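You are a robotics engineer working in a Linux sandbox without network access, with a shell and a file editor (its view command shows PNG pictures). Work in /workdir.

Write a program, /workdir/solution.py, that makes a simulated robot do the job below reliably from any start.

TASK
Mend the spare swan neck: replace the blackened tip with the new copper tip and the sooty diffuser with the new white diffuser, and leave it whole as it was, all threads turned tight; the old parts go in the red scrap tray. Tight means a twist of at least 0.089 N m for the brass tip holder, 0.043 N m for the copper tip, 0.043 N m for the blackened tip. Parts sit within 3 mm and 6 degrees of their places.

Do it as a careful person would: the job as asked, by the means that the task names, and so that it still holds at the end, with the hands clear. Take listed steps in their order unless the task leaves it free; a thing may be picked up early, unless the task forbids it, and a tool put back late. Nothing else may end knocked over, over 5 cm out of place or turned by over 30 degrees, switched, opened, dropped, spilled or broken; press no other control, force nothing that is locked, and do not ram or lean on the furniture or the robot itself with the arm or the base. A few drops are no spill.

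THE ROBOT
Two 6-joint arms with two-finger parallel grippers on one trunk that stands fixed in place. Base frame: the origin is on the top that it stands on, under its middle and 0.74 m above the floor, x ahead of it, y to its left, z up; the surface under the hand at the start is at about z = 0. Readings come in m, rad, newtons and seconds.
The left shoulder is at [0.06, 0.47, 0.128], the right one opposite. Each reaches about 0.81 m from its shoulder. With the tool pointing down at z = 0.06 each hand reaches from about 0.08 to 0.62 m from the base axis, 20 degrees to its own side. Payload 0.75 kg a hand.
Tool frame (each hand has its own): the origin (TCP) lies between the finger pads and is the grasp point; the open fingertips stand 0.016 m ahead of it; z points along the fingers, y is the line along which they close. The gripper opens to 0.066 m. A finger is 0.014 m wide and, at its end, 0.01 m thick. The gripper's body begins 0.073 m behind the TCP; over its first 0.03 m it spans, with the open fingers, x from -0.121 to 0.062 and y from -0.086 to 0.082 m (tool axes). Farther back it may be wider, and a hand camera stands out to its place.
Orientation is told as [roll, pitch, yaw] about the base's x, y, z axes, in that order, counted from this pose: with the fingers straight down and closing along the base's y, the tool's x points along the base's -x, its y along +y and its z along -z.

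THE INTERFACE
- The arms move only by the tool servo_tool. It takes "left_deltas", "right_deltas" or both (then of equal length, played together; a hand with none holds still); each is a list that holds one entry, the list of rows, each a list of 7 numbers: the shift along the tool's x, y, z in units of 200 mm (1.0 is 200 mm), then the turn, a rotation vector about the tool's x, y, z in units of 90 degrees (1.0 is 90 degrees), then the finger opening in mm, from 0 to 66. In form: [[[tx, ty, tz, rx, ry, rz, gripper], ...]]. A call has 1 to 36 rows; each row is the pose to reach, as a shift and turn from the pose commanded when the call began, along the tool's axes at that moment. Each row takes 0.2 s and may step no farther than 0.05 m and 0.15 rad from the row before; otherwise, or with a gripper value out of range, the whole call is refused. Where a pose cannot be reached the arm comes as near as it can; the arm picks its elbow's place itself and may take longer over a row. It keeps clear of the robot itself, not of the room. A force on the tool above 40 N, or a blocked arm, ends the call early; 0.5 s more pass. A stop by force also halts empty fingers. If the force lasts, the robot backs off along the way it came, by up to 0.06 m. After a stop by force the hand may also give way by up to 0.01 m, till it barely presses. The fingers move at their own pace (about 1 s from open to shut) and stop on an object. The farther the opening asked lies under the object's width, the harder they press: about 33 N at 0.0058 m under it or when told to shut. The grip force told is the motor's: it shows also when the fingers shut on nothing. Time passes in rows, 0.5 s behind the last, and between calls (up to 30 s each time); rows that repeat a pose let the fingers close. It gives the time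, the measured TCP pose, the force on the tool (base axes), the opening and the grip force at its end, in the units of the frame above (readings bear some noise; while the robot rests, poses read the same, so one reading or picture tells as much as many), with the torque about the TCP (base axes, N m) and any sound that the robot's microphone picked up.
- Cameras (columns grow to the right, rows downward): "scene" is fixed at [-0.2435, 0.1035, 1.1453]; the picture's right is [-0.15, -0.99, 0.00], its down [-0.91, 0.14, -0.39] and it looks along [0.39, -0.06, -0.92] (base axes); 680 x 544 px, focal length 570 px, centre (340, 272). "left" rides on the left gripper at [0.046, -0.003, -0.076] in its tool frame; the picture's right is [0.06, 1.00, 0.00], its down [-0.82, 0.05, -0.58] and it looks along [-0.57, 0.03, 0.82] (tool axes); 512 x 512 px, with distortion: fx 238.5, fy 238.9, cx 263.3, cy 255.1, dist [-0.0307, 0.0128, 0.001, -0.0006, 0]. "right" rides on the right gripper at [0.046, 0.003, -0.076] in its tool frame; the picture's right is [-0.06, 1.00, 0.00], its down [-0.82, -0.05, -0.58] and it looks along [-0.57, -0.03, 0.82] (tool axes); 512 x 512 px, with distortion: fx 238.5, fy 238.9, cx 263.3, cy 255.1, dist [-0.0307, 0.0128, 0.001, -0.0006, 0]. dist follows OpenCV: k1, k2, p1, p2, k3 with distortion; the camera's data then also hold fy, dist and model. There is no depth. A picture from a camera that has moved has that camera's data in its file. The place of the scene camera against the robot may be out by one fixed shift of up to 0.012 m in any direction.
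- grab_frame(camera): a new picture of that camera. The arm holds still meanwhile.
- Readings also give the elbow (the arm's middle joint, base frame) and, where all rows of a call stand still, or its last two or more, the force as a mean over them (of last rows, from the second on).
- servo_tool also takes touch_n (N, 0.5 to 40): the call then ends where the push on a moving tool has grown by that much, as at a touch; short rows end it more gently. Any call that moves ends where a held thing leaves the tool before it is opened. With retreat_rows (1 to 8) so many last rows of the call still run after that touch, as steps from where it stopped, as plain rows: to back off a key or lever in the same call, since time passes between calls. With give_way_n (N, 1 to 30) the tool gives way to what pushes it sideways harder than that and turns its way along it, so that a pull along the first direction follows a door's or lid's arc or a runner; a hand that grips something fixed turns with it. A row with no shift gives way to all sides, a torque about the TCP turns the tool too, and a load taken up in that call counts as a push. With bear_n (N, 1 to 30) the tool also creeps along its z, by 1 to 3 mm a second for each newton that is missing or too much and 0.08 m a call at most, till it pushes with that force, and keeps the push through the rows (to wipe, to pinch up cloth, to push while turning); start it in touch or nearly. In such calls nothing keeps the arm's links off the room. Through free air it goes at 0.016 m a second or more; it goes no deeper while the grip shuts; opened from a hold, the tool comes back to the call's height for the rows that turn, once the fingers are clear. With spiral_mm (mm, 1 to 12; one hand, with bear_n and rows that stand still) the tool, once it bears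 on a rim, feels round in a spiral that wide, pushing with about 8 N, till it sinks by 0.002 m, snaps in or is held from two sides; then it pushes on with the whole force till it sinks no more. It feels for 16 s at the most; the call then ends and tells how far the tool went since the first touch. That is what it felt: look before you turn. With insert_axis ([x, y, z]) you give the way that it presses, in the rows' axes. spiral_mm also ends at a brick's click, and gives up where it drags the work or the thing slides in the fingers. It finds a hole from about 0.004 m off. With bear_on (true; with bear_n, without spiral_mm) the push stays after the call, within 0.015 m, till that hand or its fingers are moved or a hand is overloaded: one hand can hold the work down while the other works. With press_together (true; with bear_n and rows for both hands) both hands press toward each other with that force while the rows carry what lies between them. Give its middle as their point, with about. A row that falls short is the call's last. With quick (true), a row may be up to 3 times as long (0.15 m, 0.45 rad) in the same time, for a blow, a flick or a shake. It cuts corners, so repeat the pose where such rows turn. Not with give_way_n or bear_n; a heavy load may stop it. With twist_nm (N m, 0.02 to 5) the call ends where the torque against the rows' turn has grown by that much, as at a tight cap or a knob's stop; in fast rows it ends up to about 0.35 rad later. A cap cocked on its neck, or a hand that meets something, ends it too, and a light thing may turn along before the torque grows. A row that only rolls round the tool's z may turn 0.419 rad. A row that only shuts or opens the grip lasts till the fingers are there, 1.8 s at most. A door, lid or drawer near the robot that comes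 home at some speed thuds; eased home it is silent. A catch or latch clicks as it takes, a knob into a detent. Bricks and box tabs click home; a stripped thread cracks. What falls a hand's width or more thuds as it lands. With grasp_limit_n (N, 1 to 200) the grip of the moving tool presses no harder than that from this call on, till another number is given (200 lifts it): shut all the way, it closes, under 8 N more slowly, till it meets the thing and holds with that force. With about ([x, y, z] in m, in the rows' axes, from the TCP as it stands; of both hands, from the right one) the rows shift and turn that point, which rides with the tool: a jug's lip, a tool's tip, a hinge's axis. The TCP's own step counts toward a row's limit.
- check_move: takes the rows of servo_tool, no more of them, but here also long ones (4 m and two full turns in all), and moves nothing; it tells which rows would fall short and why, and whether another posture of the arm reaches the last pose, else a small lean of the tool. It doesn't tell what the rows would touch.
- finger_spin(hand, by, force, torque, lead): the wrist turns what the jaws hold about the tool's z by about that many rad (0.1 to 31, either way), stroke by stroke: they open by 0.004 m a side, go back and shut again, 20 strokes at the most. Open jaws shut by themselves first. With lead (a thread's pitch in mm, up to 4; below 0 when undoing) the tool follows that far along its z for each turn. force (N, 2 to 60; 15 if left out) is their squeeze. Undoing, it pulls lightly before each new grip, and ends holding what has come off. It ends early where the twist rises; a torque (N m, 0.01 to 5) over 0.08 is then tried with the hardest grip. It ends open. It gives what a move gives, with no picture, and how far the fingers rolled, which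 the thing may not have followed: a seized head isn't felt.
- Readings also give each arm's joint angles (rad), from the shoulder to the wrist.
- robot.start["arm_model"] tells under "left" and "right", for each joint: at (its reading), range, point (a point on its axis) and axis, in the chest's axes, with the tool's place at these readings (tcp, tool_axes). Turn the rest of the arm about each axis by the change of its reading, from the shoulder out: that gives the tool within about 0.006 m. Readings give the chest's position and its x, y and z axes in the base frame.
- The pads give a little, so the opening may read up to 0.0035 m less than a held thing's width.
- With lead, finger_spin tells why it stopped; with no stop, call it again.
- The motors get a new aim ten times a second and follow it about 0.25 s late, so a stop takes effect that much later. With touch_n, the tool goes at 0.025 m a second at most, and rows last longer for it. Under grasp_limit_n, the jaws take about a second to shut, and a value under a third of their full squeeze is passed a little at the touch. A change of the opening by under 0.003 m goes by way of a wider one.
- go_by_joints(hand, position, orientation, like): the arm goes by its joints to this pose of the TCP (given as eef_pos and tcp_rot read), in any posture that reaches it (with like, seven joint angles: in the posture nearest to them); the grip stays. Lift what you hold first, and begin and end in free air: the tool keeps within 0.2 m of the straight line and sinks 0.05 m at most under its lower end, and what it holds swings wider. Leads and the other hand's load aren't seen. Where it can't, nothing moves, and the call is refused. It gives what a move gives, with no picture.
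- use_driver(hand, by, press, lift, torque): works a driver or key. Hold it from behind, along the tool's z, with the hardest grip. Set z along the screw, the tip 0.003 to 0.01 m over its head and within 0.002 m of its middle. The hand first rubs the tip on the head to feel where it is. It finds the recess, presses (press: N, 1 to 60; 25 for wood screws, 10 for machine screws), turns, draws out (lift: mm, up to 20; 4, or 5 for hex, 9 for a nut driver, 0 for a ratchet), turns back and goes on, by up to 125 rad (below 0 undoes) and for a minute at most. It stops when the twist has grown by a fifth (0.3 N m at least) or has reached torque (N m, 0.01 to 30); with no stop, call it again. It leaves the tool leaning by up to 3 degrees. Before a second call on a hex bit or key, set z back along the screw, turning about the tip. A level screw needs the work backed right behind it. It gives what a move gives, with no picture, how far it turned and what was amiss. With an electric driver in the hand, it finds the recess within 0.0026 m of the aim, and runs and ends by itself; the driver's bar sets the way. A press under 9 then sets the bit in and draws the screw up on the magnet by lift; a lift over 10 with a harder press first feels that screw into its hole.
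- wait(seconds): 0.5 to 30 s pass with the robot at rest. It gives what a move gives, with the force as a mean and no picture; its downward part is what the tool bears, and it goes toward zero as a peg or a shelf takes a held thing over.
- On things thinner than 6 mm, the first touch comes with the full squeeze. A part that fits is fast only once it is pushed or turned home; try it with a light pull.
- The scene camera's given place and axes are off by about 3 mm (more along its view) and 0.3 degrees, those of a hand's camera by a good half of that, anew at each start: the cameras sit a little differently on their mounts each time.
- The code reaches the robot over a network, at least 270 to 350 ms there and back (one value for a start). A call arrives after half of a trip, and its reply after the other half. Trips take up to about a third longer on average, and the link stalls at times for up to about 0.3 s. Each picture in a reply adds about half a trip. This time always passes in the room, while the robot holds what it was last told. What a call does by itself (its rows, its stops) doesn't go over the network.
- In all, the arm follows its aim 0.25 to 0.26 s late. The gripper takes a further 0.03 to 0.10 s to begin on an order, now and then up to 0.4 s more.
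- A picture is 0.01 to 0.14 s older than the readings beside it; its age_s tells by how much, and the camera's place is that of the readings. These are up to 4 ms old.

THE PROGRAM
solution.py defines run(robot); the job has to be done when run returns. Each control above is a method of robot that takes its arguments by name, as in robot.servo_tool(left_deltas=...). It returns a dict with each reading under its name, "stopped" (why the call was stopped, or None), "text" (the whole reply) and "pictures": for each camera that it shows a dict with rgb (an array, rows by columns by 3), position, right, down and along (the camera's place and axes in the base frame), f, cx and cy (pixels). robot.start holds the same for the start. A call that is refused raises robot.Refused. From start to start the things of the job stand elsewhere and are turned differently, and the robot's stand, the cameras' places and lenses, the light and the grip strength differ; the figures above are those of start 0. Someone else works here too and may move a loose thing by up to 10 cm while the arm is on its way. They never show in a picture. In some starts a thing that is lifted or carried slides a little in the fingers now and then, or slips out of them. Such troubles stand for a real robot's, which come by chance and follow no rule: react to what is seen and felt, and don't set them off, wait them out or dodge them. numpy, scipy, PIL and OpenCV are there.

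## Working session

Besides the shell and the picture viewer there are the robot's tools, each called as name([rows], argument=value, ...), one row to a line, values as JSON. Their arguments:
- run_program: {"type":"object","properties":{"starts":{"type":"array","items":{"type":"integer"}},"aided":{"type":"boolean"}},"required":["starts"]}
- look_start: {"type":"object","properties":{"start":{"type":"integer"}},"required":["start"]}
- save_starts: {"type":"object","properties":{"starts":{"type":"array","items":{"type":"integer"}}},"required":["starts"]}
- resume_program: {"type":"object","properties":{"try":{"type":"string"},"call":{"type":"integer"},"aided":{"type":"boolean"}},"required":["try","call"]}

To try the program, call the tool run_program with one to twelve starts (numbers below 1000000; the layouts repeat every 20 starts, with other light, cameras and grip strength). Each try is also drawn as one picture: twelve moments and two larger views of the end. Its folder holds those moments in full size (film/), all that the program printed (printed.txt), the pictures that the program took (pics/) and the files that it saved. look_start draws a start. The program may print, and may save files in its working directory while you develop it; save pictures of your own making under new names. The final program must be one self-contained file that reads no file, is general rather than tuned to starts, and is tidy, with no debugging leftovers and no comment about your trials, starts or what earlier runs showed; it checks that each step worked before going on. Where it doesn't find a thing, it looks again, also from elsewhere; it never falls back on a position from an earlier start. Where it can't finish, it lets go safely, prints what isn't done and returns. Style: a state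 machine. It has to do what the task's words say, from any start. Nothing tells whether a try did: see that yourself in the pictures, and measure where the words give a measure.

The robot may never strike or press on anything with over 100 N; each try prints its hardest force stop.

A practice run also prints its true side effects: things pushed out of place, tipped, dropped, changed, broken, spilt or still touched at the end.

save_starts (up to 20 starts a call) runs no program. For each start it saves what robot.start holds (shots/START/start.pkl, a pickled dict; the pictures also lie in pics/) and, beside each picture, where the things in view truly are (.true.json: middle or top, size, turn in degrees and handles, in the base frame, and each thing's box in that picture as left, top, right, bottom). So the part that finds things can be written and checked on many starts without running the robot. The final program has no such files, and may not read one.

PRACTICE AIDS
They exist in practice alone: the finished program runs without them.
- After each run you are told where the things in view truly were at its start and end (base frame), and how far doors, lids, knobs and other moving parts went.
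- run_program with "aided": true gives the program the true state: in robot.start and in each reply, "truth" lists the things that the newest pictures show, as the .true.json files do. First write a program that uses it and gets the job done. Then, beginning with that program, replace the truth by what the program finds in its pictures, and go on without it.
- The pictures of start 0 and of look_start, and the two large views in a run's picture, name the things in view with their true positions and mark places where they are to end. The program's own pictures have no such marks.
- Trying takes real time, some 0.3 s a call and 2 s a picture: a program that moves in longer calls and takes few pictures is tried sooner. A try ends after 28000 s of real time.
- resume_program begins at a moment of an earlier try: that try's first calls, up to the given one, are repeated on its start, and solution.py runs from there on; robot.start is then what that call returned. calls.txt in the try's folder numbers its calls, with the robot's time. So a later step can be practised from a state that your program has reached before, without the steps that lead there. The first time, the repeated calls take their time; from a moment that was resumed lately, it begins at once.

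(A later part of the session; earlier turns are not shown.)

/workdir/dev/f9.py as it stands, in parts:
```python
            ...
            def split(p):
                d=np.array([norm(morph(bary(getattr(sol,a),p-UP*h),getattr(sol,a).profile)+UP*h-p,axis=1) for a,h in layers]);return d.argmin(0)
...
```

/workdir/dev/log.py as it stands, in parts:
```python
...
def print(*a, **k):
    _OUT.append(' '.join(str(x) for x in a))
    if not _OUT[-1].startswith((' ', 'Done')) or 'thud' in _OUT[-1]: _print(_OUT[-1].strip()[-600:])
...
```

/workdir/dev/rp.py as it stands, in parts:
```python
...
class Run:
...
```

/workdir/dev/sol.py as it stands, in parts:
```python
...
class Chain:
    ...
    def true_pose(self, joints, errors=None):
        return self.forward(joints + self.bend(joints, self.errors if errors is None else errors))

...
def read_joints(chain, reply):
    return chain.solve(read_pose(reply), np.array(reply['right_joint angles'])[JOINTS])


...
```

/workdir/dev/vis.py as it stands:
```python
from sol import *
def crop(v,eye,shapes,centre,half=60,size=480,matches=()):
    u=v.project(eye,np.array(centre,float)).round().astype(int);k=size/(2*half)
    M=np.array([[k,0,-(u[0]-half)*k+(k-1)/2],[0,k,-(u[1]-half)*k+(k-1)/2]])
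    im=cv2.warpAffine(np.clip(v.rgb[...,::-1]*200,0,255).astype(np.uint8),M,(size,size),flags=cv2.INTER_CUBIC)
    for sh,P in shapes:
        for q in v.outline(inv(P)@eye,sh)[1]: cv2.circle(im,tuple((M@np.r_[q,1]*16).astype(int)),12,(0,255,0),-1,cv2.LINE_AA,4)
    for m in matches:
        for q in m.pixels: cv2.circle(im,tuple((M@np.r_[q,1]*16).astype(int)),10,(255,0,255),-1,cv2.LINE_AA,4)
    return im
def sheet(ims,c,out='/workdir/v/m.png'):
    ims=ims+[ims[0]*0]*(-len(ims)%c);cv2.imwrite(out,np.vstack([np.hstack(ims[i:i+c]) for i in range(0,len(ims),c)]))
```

```bash
cd /workdir; sed -n '/\[666\] heard/,$p' runs/064_start1529/detail.txt | grep -v "candidates.*\[\]" | cut -c1-170 | head -130
```

```text
      [666] heard: thud
mount: the part has slipped out of the fingers
  [669] t=1498 -> find  tool [169.7 -88.  260.9] w 0.0207 coppe[ 142 -116   36]/118/0
    shows_on_neck [678] at [169.  -87.1 160.3] moved [-1.4 -0.2 -3.3] tilt [0. 0.] share 0.34
    candidates [681] [([143.0, 150.0, 1.0], [0.0, -0.0, 1.0]), ([222.0, -96.0, 22.0], [-0.9, 0.5, -0.0]), ([198.0, -72.0, 22.0], [0.5, -0.9, 0.0])]
    refine [687] at [131.4 153.   -7.3] moved [-11.4   2.8  -8.3] axis [  0.8   0.2 100. ] share 0.53
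    refine [693] at [ 226.1 -106.7   20.2] moved [  4.  -10.5  -1.8] axis [-86.3  50.4  -0.5] share 0.31
    candidates [695] [([133.0, -81.0, 22.0], [0.2, 1.0, 0.0]), ([128.0, -57.0, 22.0], [0.9, -0.5, -0.0]), ([121.0, -64.0, 22.0], [1.0, 0.1, -0.0])]
    refine [700] at [132.5 -41.8  21. ] moved [-0.5 39.  -1.1] axis [-38.8 -92.2  -0.4] share 0.21
    refine [705] at [158.8 -75.6  21.9] moved [ 30.9 -18.3  -0.1] axis [-77.1  63.7   0.5] share 0.26
    candidates [707] [([146.0, -120.0, 17.0], [-0.0, -0.0, 1.0]), ([207.0, 4.0, 2.0], [0.9, -0.4, -0.0]), ([214.0, 8.0, 2.0], [0.5, -0.9, 0.0])]
    refine [712] at [ 145.6 -119.9   18.3] moved [-0.6  0.   1.5] axis [ -1.4  -2.8 100. ] share 0.86
  [712] t=1624 -> grip_loose  tool [ 145.9 -120.7  240.2] w 0.0498 coppe[ 142 -116   36]/118/0
    grip 1 [1.5, -0.02, 2.37, -0.62, 0.43, -1.95] z [0.3, 0.37, -0.88] room 1.9
    grip_loose [717] at [ 145.2 -117.9   18.4] moved [-0.4  2.   0. ] tilt [-0.8 -1.6] share 0.96
  [722] t=1650 -> lift  tool [ 139.5 -124.9   39.6] w 0.0076 coppe[ 142 -116   36]/123/5
    look [725] at [ 136.1 -127.8   42.3] moved [-0.6  0.   0.6] tilt [-1.  -1.6] share 0.55
    look [725] at [ 135.7 -128.4   71.7] moved [-0.8 -0.   0.1] tilt [1.  1.6] share 0.57
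  [725] t=1655 -> deliver  tool [ 130.1 -135.3   63. ] w 0.0086 
      [729] heard: thud
park: the part has slipped out of the fingers
  [732] t=1676 -> find  tool [ 268.1 -532.3  154.3] w 0.0208 coppe[ 208 -498    5]/-93/90
    shows_on_neck [741] at [168.9 -87.1 159.7] moved [-1.8 -0.3 -3.9] tilt [0. 0.] share 0.38
    candidates [745] [([216.0, -505.0, 2.0], [-1.0, 0.0, 0.0]), ([216.0, -505.0, 2.0], [-1.0, 0.1, 0.0]), ([216.0, -505.0, 2.0], [-1.0, 0.0, 0.0])]
    refine [751] at [ 216.4 -504.7    1. ] moved [-0.   0.3 -1. ] axis [-99.8   6.    0.2] share 0.91
  [751] t=1728 -> grip_loose  tool [ 243.7 -514.8  139.8] w 0.0498 coppe[ 208 -498    5]/-93/90
    grip 4 [-0.23, -0.42, 2.78, 0.06, 0.76, -0.17] z [-0.0, 0.0, -1.0] room 0.5
    grip_loose [760] at [ 217.5 -504.5    1. ] moved [-0.  -0.2 -1.1] tilt [-57.2   3.5] share 0.83
grip_loose: the arm was held up (out of reach)
  [767] t=1756 -> find  tool [ 245.  -513.3  150.5] w 0.0358 coppe[ 208 -498    5]/-93/90
    refine [775] at [ 216.4 -504.7    0.9] moved [-1.2 -0.2 -0.1] axis [-99.8   5.7   0.3] share 0.89
  [775] t=1772 -> grip_loose  tool [ 245.4 -513.1  140.7] w 0.0501 coppe[ 208 -498    5]/-93/90
    grip 12 [-0.24, -0.42, 2.78, 0.06, 0.76, -0.17] z [-0.0, 0.0, -1.0] room 0.4
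    grip_loose [792] at [ 217.7 -504.4    0.9] moved [-0.  -0.4 -1.3] tilt [-57.2   3.3] share 0.83
grip_loose: the arm was held up (out of reach)
  [799] t=1806 -> find  tool [ 244.5 -512.8  148.8] w 0.0360 coppe[ 208 -498    5]/-93/90
    refine [807] at [ 216.4 -505.1   -0.2] moved [-1.3 -0.7 -1. ] axis [-99.6   8.5   0.2] share 0.92
  [807] t=1822 -> grip_loose  tool [ 245.6 -513.8  139.8] w 0.0500 coppe[ 208 -498    5]/-93/90
    grip 22 [-0.12, -0.19, 2.62, -0.03, 0.98, -0.21] z [-0.29, -0.05, -0.96] room -0.2
    grip_loose [834] at [ 217.6 -505.1   -0.2] moved [-0.  -0.1 -1.2] tilt [-57.1   4.8] share 0.77
  [839] t=1860 -> lift  tool [ 199.8 -503.1   15.7] w 0.0082 coppe[ 207 -497    5]/-80/90
    look [842] at [ 223.2 -497.6   25.1] moved [-0.   0.  -0.5] tilt [-56.5  -9.4] share 0.61
    look [842] at [ 193.2 -502.5   25.1] moved [-0.1 -0.   0. ] tilt [56.5  9.4] share 0.33
  [842] t=1865 -> deliver  tool [ 205.8 -500.6   41. ] w 0.0082 
    look [846] at [ 398.6 -638.3   22.5] moved [-0.1  0.   0.1] tilt [10.8 56.3] share 0.61
    look [846] at [ 404.3 -608.8   22.4] moved [-0.1  0.  -0.1] tilt [-10.8 -56.3] share 0.33
    set_down [31.2, 30.7, 30.0, 27.8, 26.9, 23.8, 23.4, 21.1, 20.0, 19.5, 19.4] [-2.2, -0.1, 8.7]
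  [860] t=1897 -> find  tool [ 404.  -629.6   32.2] w 0.0285 coppe[ 408 -616    5]/170/90
    refine [866] at [ 398.3 -640.8   -2.5] moved [-2.3 -0.4 -0.7] axis [16.7 98.6  0.3] share 0.89
  [866] t=1907 -> grip_loose  tool [ 404.9 -627.8  140.4] w 0.0503 coppe[ 408 -616    5]/170/90
    grip 1 [-0.13, 0.31, 2.04, -0.64, 0.93, -1.06] z [-0.09, -0.52, -0.85] room -0.9
    grip_loose [870] at [ 399.3 -641.6   -2.5] moved [ 0.   1.1 -0.6] tilt [ 9.6 56.5] share 0.79
  [876] t=1929 -> lift  tool [ 404.  -619.4   14.7] w 0.0085 coppe[ 409 -616    5]/171/90
    look [879] at [ 403.  -625.9   21. ] moved [-0.1  0.   0.5] tilt [ 9.5 56.5] share 0.51
    look [879] at [ 408.  -596.1   20.7] moved [ 0.4 -0.  -0.7] tilt [ -9.5 -56.5] share 0.48
  [879] t=1934 -> deliver  tool [ 406.6 -604.1   38.1] w 0.0085 
    look [881] at [ 400.4 -638.5   22.4] moved [0.1 0.  0.1] tilt [11.  56.2] share 0.54
    look [881] at [ 406.2 -609.    22.4] moved [ 0.1 -0.  -0.1] tilt [-11.  -56.2] share 0.48
    set_down [22.7, 22.9, 22.5, 20.6, 19.0, 17.5, 17.6, 15.7, 14.0, 12.4, 12.0] [-1.3, 1.6, 4.6]
  [895] t=1955 -> find  tool [ 405.9 -606.3   32. ] w 0.0285 coppe[ 411 -614    5]/170/90
    refine [903] at [ 400.9 -639.4   -3.1] moved [ 0.8  0.2 -0.7] axis [17.4 98.5  0.6] share 0.88
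  [903] t=1974 -> grip_loose  tool [ 401.8 -625.3  141. ] w 0.0503 coppe[ 411 -614    5]/170/90
    grip 1 [0.03, 0.46, 2.01, -0.92, 1.15, 2.43] z [-0.14, -0.77, -0.62] room -2.9
    grip_loose [909] at [ 400.9 -639.4   -3.1] moved [-0.  0.  0.] tilt [10.  56.4] share 0.00
grip_loose: the copper tip has moved
  [913] t=2005 -> find  tool [ 410.9 -564.7  151.2] w 0.0366 coppe[ 430 -533    5]/170/90
    refine [921] at [ 402.1 -639.6   -3.1] moved [ 1.2 -0.2  0. ] axis [ 9.5 99.5  0.6] share 0.00
    candidates [924] [([420.0, -559.0, 2.0], [0.2, 1.0, -0.0]), ([420.0, -559.0, 2.0], [0.2, 1.0, 0.0]), ([420.0, -559.0, 2.0], [0.2, 1.0, -0.0])]
    refine [930] at [ 422.3 -558.5   -1.7] moved [ 2.2  0.2 -3.6] axis [18.6 98.2 -0.1] share 0.89
  [930] t=2050 -> grip_loose  tool [ 423.  -543.6  140.2] w 0.0502 coppe[ 430 -533    5]/170/90
    grip 1 [-0.49, 0.37, 1.92, 0.66, 1.08, 0.93] z [0.1, 0.51, -0.85] room -0.2
    grip_loose [936] at [ 422.5 -557.1   -1.7] moved [-0.   0.   1.4] tilt [10.7 56.3] share 0.81
  [938] t=2072 -> lift  tool [ 423.9 -549.5   14.5] w 0.0084 coppe[ 430 -533    5]/170/90
    look [941] at [ 417.1 -573.4   22.2] moved [ 0.3 -0.   0. ] tilt [10.3 56.4] share 0.67
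    look [941] at [ 422.5 -543.7   22. ] moved [ 0.1 -0.  -0.1] tilt [-10.3 -56.4] share 0.40
  [941] t=2078 -> deliver  tool [ 418.6 -565.8   38. ] w 0.0084 
park: the part has slipped out of the fingers
  [948] t=2096 -> find  tool [ 400.6 -632.3  148.2] w 0.0210 coppe[ 398 -689    5]/169/90
    shows_on_neck [956] at [170.2 -88.1 159.1] moved [-1.   1.4 -4.5] tilt [0. 0.] share 0.30
    candidates [959] [([387.0, -685.0, 2.0], [0.5, -0.9, 0.0]), ([387.0, -684.0, 2.0], [0.3, -1.0, -0.0]), ([387.0, -685.0, 2.0], [0.6, -0.8, 0.0])]
    refine [965] at [ 389.1 -685.3    1.6] moved [ 1.8  0.  -0.4] axis [ 18.6 -98.3   0. ] share 0.52
    candidates [968] [([384.0, -713.0, 2.0], [0.2, 1.0, 0.0]), ([384.0, -713.0, 2.0], [0.2, 1.0, 0.0]), ([384.0, -713.0, 2.0], [0.2, 1.0, -0.0])]
    refine [974] at [ 384.8 -712.5    2.1] moved [0.4 0.7 0.2] axis [22.6 97.4  0.7] share 0.87
  [974] t=2173 -> grip_loose  tool [ 386.9 -599.4  189.3] w 0.0499 coppe[ 398 -689    5]/169/90
    grip 1 [-0.18, 0.44, 2.02, -1.01, 1.08, 2.37] z [-0.18, -0.76, -0.62] room 2.3
    grip_loose [980] at [ 388.2 -711.2    2.1] moved [ 0.  -3.   2.1] tilt [13.  55.8] share 0.81
  [986] t=2204 -> lift  tool [ 394.5 -686.1   13.9] w 0.0087 coppe[ 398 -689    5]/168/90
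    look [989] at [ 394.4 -675.5   20.8] moved [-0.2  0.  -0.3] tilt [13.7 55.6] share 0.47
    look [989] at [ 401.6 -646.    21.7] moved [-0.  -0.  -0.1] tilt [-13.7 -55.6] share 0.28
  [989] t=2210 -> deliver  tool [ 400.6 -650.3   33.2] w 0.0087 
    look [994] at [ 261.3 -528.7   18.1] moved [-0.5 -0.   0.2] tilt [ 0.1 -0.3] share 0.38
    look [994] at [ 262.4 -529.1   47.4] moved [0.6 0.  0.5] tilt [-0.1  0.3] share 0.28
    set_down [30.6, 29.6, 29.6, 29.6, 28.9, 28.1, 27.6, 27.3] [0.9, -1.5, 15.7]
    park [1006] at [ 259.4 -529.5    1.1] moved [-0.3 -0.  -0. ] tilt [ 0.1 -0.2] share 0.76
  [1006] t=2240 -> find  tool [ 295.8 -539.9   60.8] w 0.0283 coppe[ 264 -522   15]/-61/0
    refine [1014] at [ 258.3 -529.2   -3.1] moved [-1.   0.3 -4.2] axis [  0.4  -0.8 100. ] share 0.97
  [1014] t=2258 -> grip_loose  tool [ 258.8 -529.7  138.5] w 0.0504 coppe[ 264 -522   15]/-61/0
    grip 1 [-0.29, -0.22, 2.57, 0.06, 0.77, 0.01] z [-0.0, 0.0, -1.0] room 6.5
    grip_loose [1020] at [ 258.7 -529.    -3.1] moved [ 0.3  0.3 -0. ] tilt [ 0.2 -0.5] share 0.89
  [1024] t=2283 -> lift  tool [ 258.6 -528.5   21.6] w 0.0088 coppe[ 264 -522   15]/-61/0
    look [1027] at [ 259.7 -528.3   20.7] moved [ 0.4 -0.  -0.4] tilt [ 0.9 -0. ] share 0.71
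    look [1027] at [ 260.3 -528.4   51. ] moved [ 0.5 -0.   0.2] tilt [-0.9  0. ] share 0.48
  [1027] t=2288 -> deliver  tool [ 259.3 -528.1   45.8] w 0.0088 
    look [1031] at [168.1 -90.5 214.7] moved [-0.1  0.  -1. ] tilt [-0.1 -0.3] share 0.57
    look [1031] at [167.9 -90.8 244.6] moved [0.  0.  1.1] tilt [0.1 0.3] share 0.59
    look [1037] at [168.4 -89.2 177.9] moved [-0.1 -0.  -0.4] tilt [0.1 0.1] share 0.57
    look [1037] at [168.2 -89.4 207.9] moved [0.2 0.  0.4] tilt [-0.1 -0.1] share 0.71
    track_neck [1037] at [168.6 -88.3  -2.4] moved [-0.5 -0.3 -0. ] tilt [0. 0.] share 0.78
mount: the arm was held up (out of reach)
recover: the arm was held up (out of reach)
  [1042] t=2327 -> park  tool [169.7 -95.7 199.6] w 0.0088 
    look [1047] at [ 399.2 -640.1   38.7] moved [-0.2  0.   0.8] tilt [ -8.8 -43.6] share 0.53
    look [1047] at [ 394.5 -663.3   19.5] moved [-0.2  0.  -1.2] tilt [ 8.8 43.6] share 0.50
    set_down [17.5, 17.8, 17.9, 16.4, 14.6, 13.9, 11.6, 10.6, 10.3, 9.3, 9.2] [-2.8, 3.6, 8.1]
  [1061] t=2371 -> find  tool [ 409.8 -596.2   49.4] w 0.0283 coppe[ 404 -641    5]/171/90
    shows_on_neck [1070] at [169.1 -87.2 159.9] moved [-1.5 -0.3 -3.7] tilt [0. 0.] share 0.36
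    candidates [1074] [([392.0, -665.0, 2.0], [0.2, 1.0, -0.0]), ([392.0, -665.0, 2.0], [0.2, 1.0, 0.0]), ([392.0, -665.0, 2.0], [0.2, 1.0, -0.0])]
    refine [1080] at [ 393.4 -666.2   -1. ] moved [ 1.2 -1.5 -2.9] axis [17.  98.5 -0.4] share 0.91
  [1080] t=2426 -> grip_loose  tool [ 395.1 -649.7  139.9] w 0.0507 coppe[ 404 -641    5]/171/90
    grip 1 [-0.05, 0.43, 2.05, -0.98, 1.1, 2.41] z [-0.13, -0.77, -0.62] room -1.0
    grip_loose [1086] at [ 394.2 -671.4   -1. ] moved [-0.  -1.6 -5. ] tilt [ 9.7 56.5] share 0.86
  [1092] t=2458 -> lift  tool [ 396.8 -644.4   12.6] w 0.0085 coppe[ 402 -641    5]/171/90
    look [1095] at [ 398.1 -639.    22.8] moved [ 0.9  0.  -0.5] tilt [10.6 56.3] share 0.30
    look [1095] at [ 403.7 -609.4   22.4] moved [0.6 0.  0.3] tilt [-10.6 -56.3] share 0.31
  [1095] t=2464 -> deliver  tool [ 403.3 -612.    35.6] w 0.0085 
    look [1100] at [ 259.  -530.8   17.4] moved [ 0.5 -0.  -0.5] tilt [-0. -0.] share 0.34
    look [1100] at [ 258.9 -530.8   46.9] moved [ 0.5 -0.   1. ] tilt [0. 0.] share 0.41
    set_down [31.0, 29.2, 29.4, 28.8, 27.4, 26.3, 24.4, 23.3, 22.1, 20.5, 19.5] [0.1, -0.1, 2.1]
    park [1115] at [ 258.8 -530.4   -7.6] moved [-0.5 -0.5  0. ] tilt [ 0.2 -0.1] share 0.85
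  [1115] t=2496 -> find  tool [ 298.5 -541.6   52.1] w 0.0284 coppe[ 267 -524   15]/-82/0
```

```bash
cd /workdir/dev; python3 - <<'E'
from rp import *
import re
r=Run('064_start1529');ch=r.job.arm.chain
for i in list(range(759,767))+list(range(1036,1043))+list(range(1148,1160)):
    n,kw,o=r.L[i]
    if 'right_eef_pos' in o:
        print(i,n,np.round(ch.true_pose(read_joints(ch,o))[:3,3]*1000,1),np.round(read_joints(ch,o),2),o['right_ft_force'],[l[:230] for l in o['text'].split('\n') if 'short' in l])
E
tail -32 ../runs/064_start1529/detail.txt | cut -c1-170; grep -B9 "\[744\] heard" ../runs/064_start1403/detail.txt | cut -c1-170;  grep -B9 "\[528\] heard" ../runs/060_start1361/detail.txt | cut -c1-170
```

```text
759 servo_tool [ 200.1 -503.4   32.9] [-0.23 -0.51  2.74  0.06  0.88 -0.16] [-0.4, -1.2, 0.6] []
761 servo_tool [ 201.5 -503.3   17.5] [-0.23 -0.44  2.77  0.06  0.79 -0.16] [0.3, 0.5, 1.0] ["right hand out of reach, approached as far as the arm can: row 3 (row 3: the arm would meet the robot's body; short by 0.004 m and 0.0 rad)"]
762 go_by_joints [ 201.3 -503.4   17.3] [-0.23 -0.44  2.77  0.06  0.78 -0.16] [-1.5, 0.5, -0.5] []
763 servo_tool [ 202.6 -503.7   16.9] [-0.23 -0.44  2.77  0.06  0.78 -0.16] [-1.6, 0.6, 1.0] ["right hand out of reach, approached as far as the arm can: row 1 (row 1: the arm would meet the robot's body; short by 0.005 m and 0.017 rad)"]
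764 go_by_joints [ 202.3 -503.7   16.5] [-0.23 -0.44  2.77  0.06  0.78 -0.16] [-0.9, -0.1, -1.0] []
765 servo_tool [ 202.5 -503.6   16.6] [-0.23 -0.44  2.77  0.06  0.78 -0.17] [0.3, 1.8, -0.7] []
766 servo_tool [ 201.3 -503.6   35.9] [-0.23 -0.52  2.74  0.06  0.89 -0.16] [0.3, 1.3, 0.5] []
1036 servo_tool [168.8 -88.7 204.3] [ 1.29  0.12  1.49  0.07  1.52 -2.7 ] [0.2, 0.0, -0.4] []
1038 servo_tool [165.8 -94.  183.5] [ 0.87  0.69  1.77  1.67  2.19 -1.99] [2.8, 0.1, 2.8] ['right hand out of reach, approached as far as the arm can: row 33 (row 33: joint 5 at its end (1 is at the shoulder); short by 0.001 m and 0.07 rad)']
1039 go_by_joints [165.9 -94.  183.6] [ 0.87  0.69  1.77  1.67  2.19 -1.99] [1.9, 1.3, 0.7] []
1040 servo_tool [170.4 -94.9 181.2] [ 0.86  0.69  1.76  1.66  2.19 -1.99] [-3.4, -2.2, 1.5] ['right hand out of reach, approached as far as the arm can: row 3 (row 3: joint 5 at its end (1 is at the shoulder); short by 0.005 m and 0.017 rad)']
1041 go_by_joints [170.5 -94.9 181.2] [ 0.86  0.69  1.76  1.66  2.19 -1.99] [0.8, 0.4, -0.6] []
1042 servo_tool [169.7 -95.7 199.6] [ 0.86  0.65  1.77  1.69  2.19 -1.94] [0.0, -0.9, -1.0] []
1148 go_by_joints [167.2 -95.  183.4] [ 0.87  0.69  1.78  1.68  2.2  -1.98] [0.6, 1.1, 1.2] []
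1149 servo_tool [167.3 -94.7 202.7] [ 0.87  0.64  1.78  1.71  2.19 -1.92] [-0.4, -0.2, -0.8] []
1150 servo_tool [167.8 -94.  230.5] [ 1.29  0.1   1.43  0.07  1.59 -1.92] [1.2, 2.5, 0.7] []
1151 servo_tool [ 320.9 -434.3  232.7] [ 0.14 -0.32  1.88  0.06  1.57  0.87] [-3.8, -0.4, -1.7] []
1152 servo_tool [ 396.4 -599.2  232.7] [-0.37 -0.01  1.55  0.07  1.57  2.35] [-1.4, 0.4, -2.3] []
1153 servo_tool [ 398.1 -643.    38.4] [-0.05  0.37  2.02 -0.93  1.16  2.34] [-0.1, 0.0, 0.2] []
1155 servo_tool [ 399.6 -642.9   25.6] [-0.05  0.41  2.02 -0.94  1.14  2.37] [-0.6, -0.5, -1.1] []
1156 servo_tool [ 399.2 -643.2   23.9] [-0.05  0.41  2.02 -0.95  1.14  2.38] [0.0, 0.6, -0.7] []
1157 servo_tool [ 399.1 -642.8   23.1] [-0.05  0.41  2.02 -0.95  1.14  2.38] [0.1, 0.3, 1.4] []
1158 servo_tool [ 399.1 -643.    21.6] [-0.05  0.42  2.02 -0.95  1.13  2.39] [-0.4, 0.5, 1.6] []
1159 servo_tool [ 399.  -642.8   20.8] [-0.05  0.42  2.03 -0.95  1.13  2.39] [-0.2, -0.3, 1.0] []
    grip_loose [1086] at [ 394.2 -671.4   -1. ] moved [-0.  -1.6 -5. ] tilt [ 9.7 56.5] share 0.86
  [1092] t=2458 -> lift  tool [ 396.8 -644.4   12.6] w 0.0085 coppe[ 402 -641    5]/171/90
    look [1095] at [ 398.1 -639.    22.8] moved [ 0.9  0.  -0.5] tilt [10.6 56.3] share 0.30
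    look [1095] at [ 403.7 -609.4   22.4] moved [0.6 0.  0.3] tilt [-10.6 -56.3] share 0.31
  [1095] t=2464 -> deliver  tool [ 403.3 -612.    35.6] w 0.0085 
    look [1100] at [ 259.  -530.8   17.4] moved [ 0.5 -0.  -0.5] tilt [-0. -0.] share 0.34
    look [1100] at [ 258.9 -530.8   46.9] moved [ 0.5 -0.   1. ] tilt [0. 0.] share 0.41
    set_down [31.0, 29.2, 29.4, 28.8, 27.4, 26.3, 24.4, 23.3, 22.1, 20.5, 19.5] [0.1, -0.1, 2.1]
    park [1115] at [ 258.8 -530.4   -7.6] moved [-0.5 -0.5  0. ] tilt [ 0.2 -0.1] share 0.85
  [1115] t=2496 -> find  tool [ 298.5 -541.6   52.1] w 0.0284 coppe[ 267 -524   15]/-82/0
    refine [1123] at [ 261.1 -531.1   -4.5] moved [ 2.4 -0.7  3.2] axis [  0.9  -0.7 100. ] share 0.95
  [1123] t=2514 -> grip_loose  tool [ 259.  -530.7  139.7] w 0.0504 coppe[ 267 -524   15]/-82/0
    grip 1 [-0.3, -0.21, 2.56, 0.06, 0.76, -0.29] z [-0.0, 0.0, -1.0] room 5.1
    grip_loose [1129] at [ 261.8 -530.9   -4.5] moved [ 0.6  0.4 -0. ] tilt [ 0.5 -0.4] share 0.91
  [1133] t=2538 -> lift  tool [ 261.9 -532.    20.9] w 0.0084 coppe[ 267 -525   15]/-81/0
    look [1136] at [ 260.7 -531.4   21.1] moved [ 0.3 -0.  -0.1] tilt [ 1.  -0.3] share 0.61
    look [1136] at [ 261.3 -531.5   51.4] moved [ 0.3  0.  -0.3] tilt [-1.   0.3] share 0.42
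  [1136] t=2543 -> deliver  tool [ 260.7 -531.5   46.6] w 0.0086 
    look [1140] at [169.6 -89.  214.2] moved [ 0.1 -0.   0.1] tilt [-0.5 -0.5] share 0.57
    look [1140] at [169.3 -89.3 244.4] moved [ 0.2  0.  -0.3] tilt [0.5 0.5] share 0.60
    look [1146] at [169.2 -89.1 177.2] moved [ 0.1 -0.  -0.1] tilt [-0.1  0.1] share 0.57
    look [1146] at [169.3 -88.9 207.7] moved [-0.1  0.  -0.4] tilt [ 0.1 -0.1] share 0.69
    track_neck [1146] at [168.6 -88.5  -2.4] moved [ 0.1 -0.  -0. ] tilt [0. 0.] share 0.77
mount: the arm was held up (out of reach)
  [1149] t=2579 -> park  tool [167.3 -94.7 202.7] w 0.0086 
    look [1154] at [ 398.7 -639.5   41.2] moved [-0.5  0.   0.5] tilt [ -8.6 -43.6] share 0.48
    look [1154] at [ 394.2 -662.5   22. ] moved [-0.6 -0.  -0.8] tilt [ 8.6 43.6] share 0.46
    set_down [20.3, 18.6, 17.8, 16.3, 15.5] [-0.2, -0.3, 1.0]
  [1162] t=2616 -> find  tool [ 406.7 -596.7   56. ] w 0.0285 coppe[ 405 -634    5]/170/90
  [1162] t=2616 -> withdraw  tool [ 406.7 -596.7   56. ] w 0.0285 
Not done: screw the copper tip in; push the shroud on
cpu 273 calls 1166 pics 200
  [697] t=1603 -> next_step  tool [152.7 -79.7 200.4] w 0.0336 swan [180 -64  75]/-144/0 white[158 -80 136]/-119/0 coppe[ 130 -366   15]/-117/0 nicke[ 276 -419   42]/119/
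Done: screw the holder on
    refine [705] at [ 123.2 -367.1   -1.9] moved [-0.   0.5  1.9] axis [ -1.2  -0.  100. ] share 0.89
  [705] t=1622 -> grip_loose  tool [ 160.6 -308.1  139.4] w 0.0497 coppe[ 130 -366   15]/-117/0
    grip 22 [1.1, -0.38, 2.73, -0.04, 0.95, -0.16] z [-0.05, -0.19, -0.98] room 10.0
    grip_loose [732] at [ 123.5 -366.8   -1.9] moved [0.3 0.3 0. ] tilt [-0.7 -0. ] share 0.96
  [738] t=1660 -> lift  tool [ 124.6 -364.    23.5] w 0.0085 coppe[ 131 -366   15]/-118/0
    look [741] at [ 125.4 -361.5   25.1] moved [ 0.4 -0.   0.2] tilt [-0.2 -0.3] share 0.75
  [741] t=1665 -> deliver  tool [ 125.9 -359.1   50.3] w 0.0085 
      [744] heard: thud
  [488] t=1058 -> next_step  tool [169.  -91.1 200. ] w 0.0340 swan [153 -69  75]/-56/0 white[168 -91 136]/-66/0 coppe[  62 -344   15]/-33/0 nicke[ 272 -417   42]/59/0 re
Done: screw the holder on
    refine [496] at [  61.3 -344.8   -2.7] moved [ 0.5  0.2 -0.3] axis [ -1.9   1.4 100. ] share 0.83
  [496] t=1077 -> grip_loose  tool [  62.1 -280.1  141.3] w 0.0498 coppe[  62 -344   15]/-33/0
    grip 20 [1.56, -0.36, 2.71, 0.03, 0.97, 0.02] z [-0.0, -0.2, -0.98] room 7.8
    grip_loose [521] at [  60.7 -343.4   -2.7] moved [-0.5  1.4  0. ] tilt [-1.1  0.8] share 0.89
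  [524] t=1110 -> lift  tool [  60.7 -341.2   22.1] w 0.0085 coppe[  62 -344   15]/-33/0
    look [527] at [  60.9 -338.5   23.1] moved [ 0.2 -0.   0.1] tilt [-0.1  0.8] share 0.71
  [527] t=1116 -> deliver  tool [  60.8 -336.5   47.7] w 0.0085 
      [528] heard: thud
```

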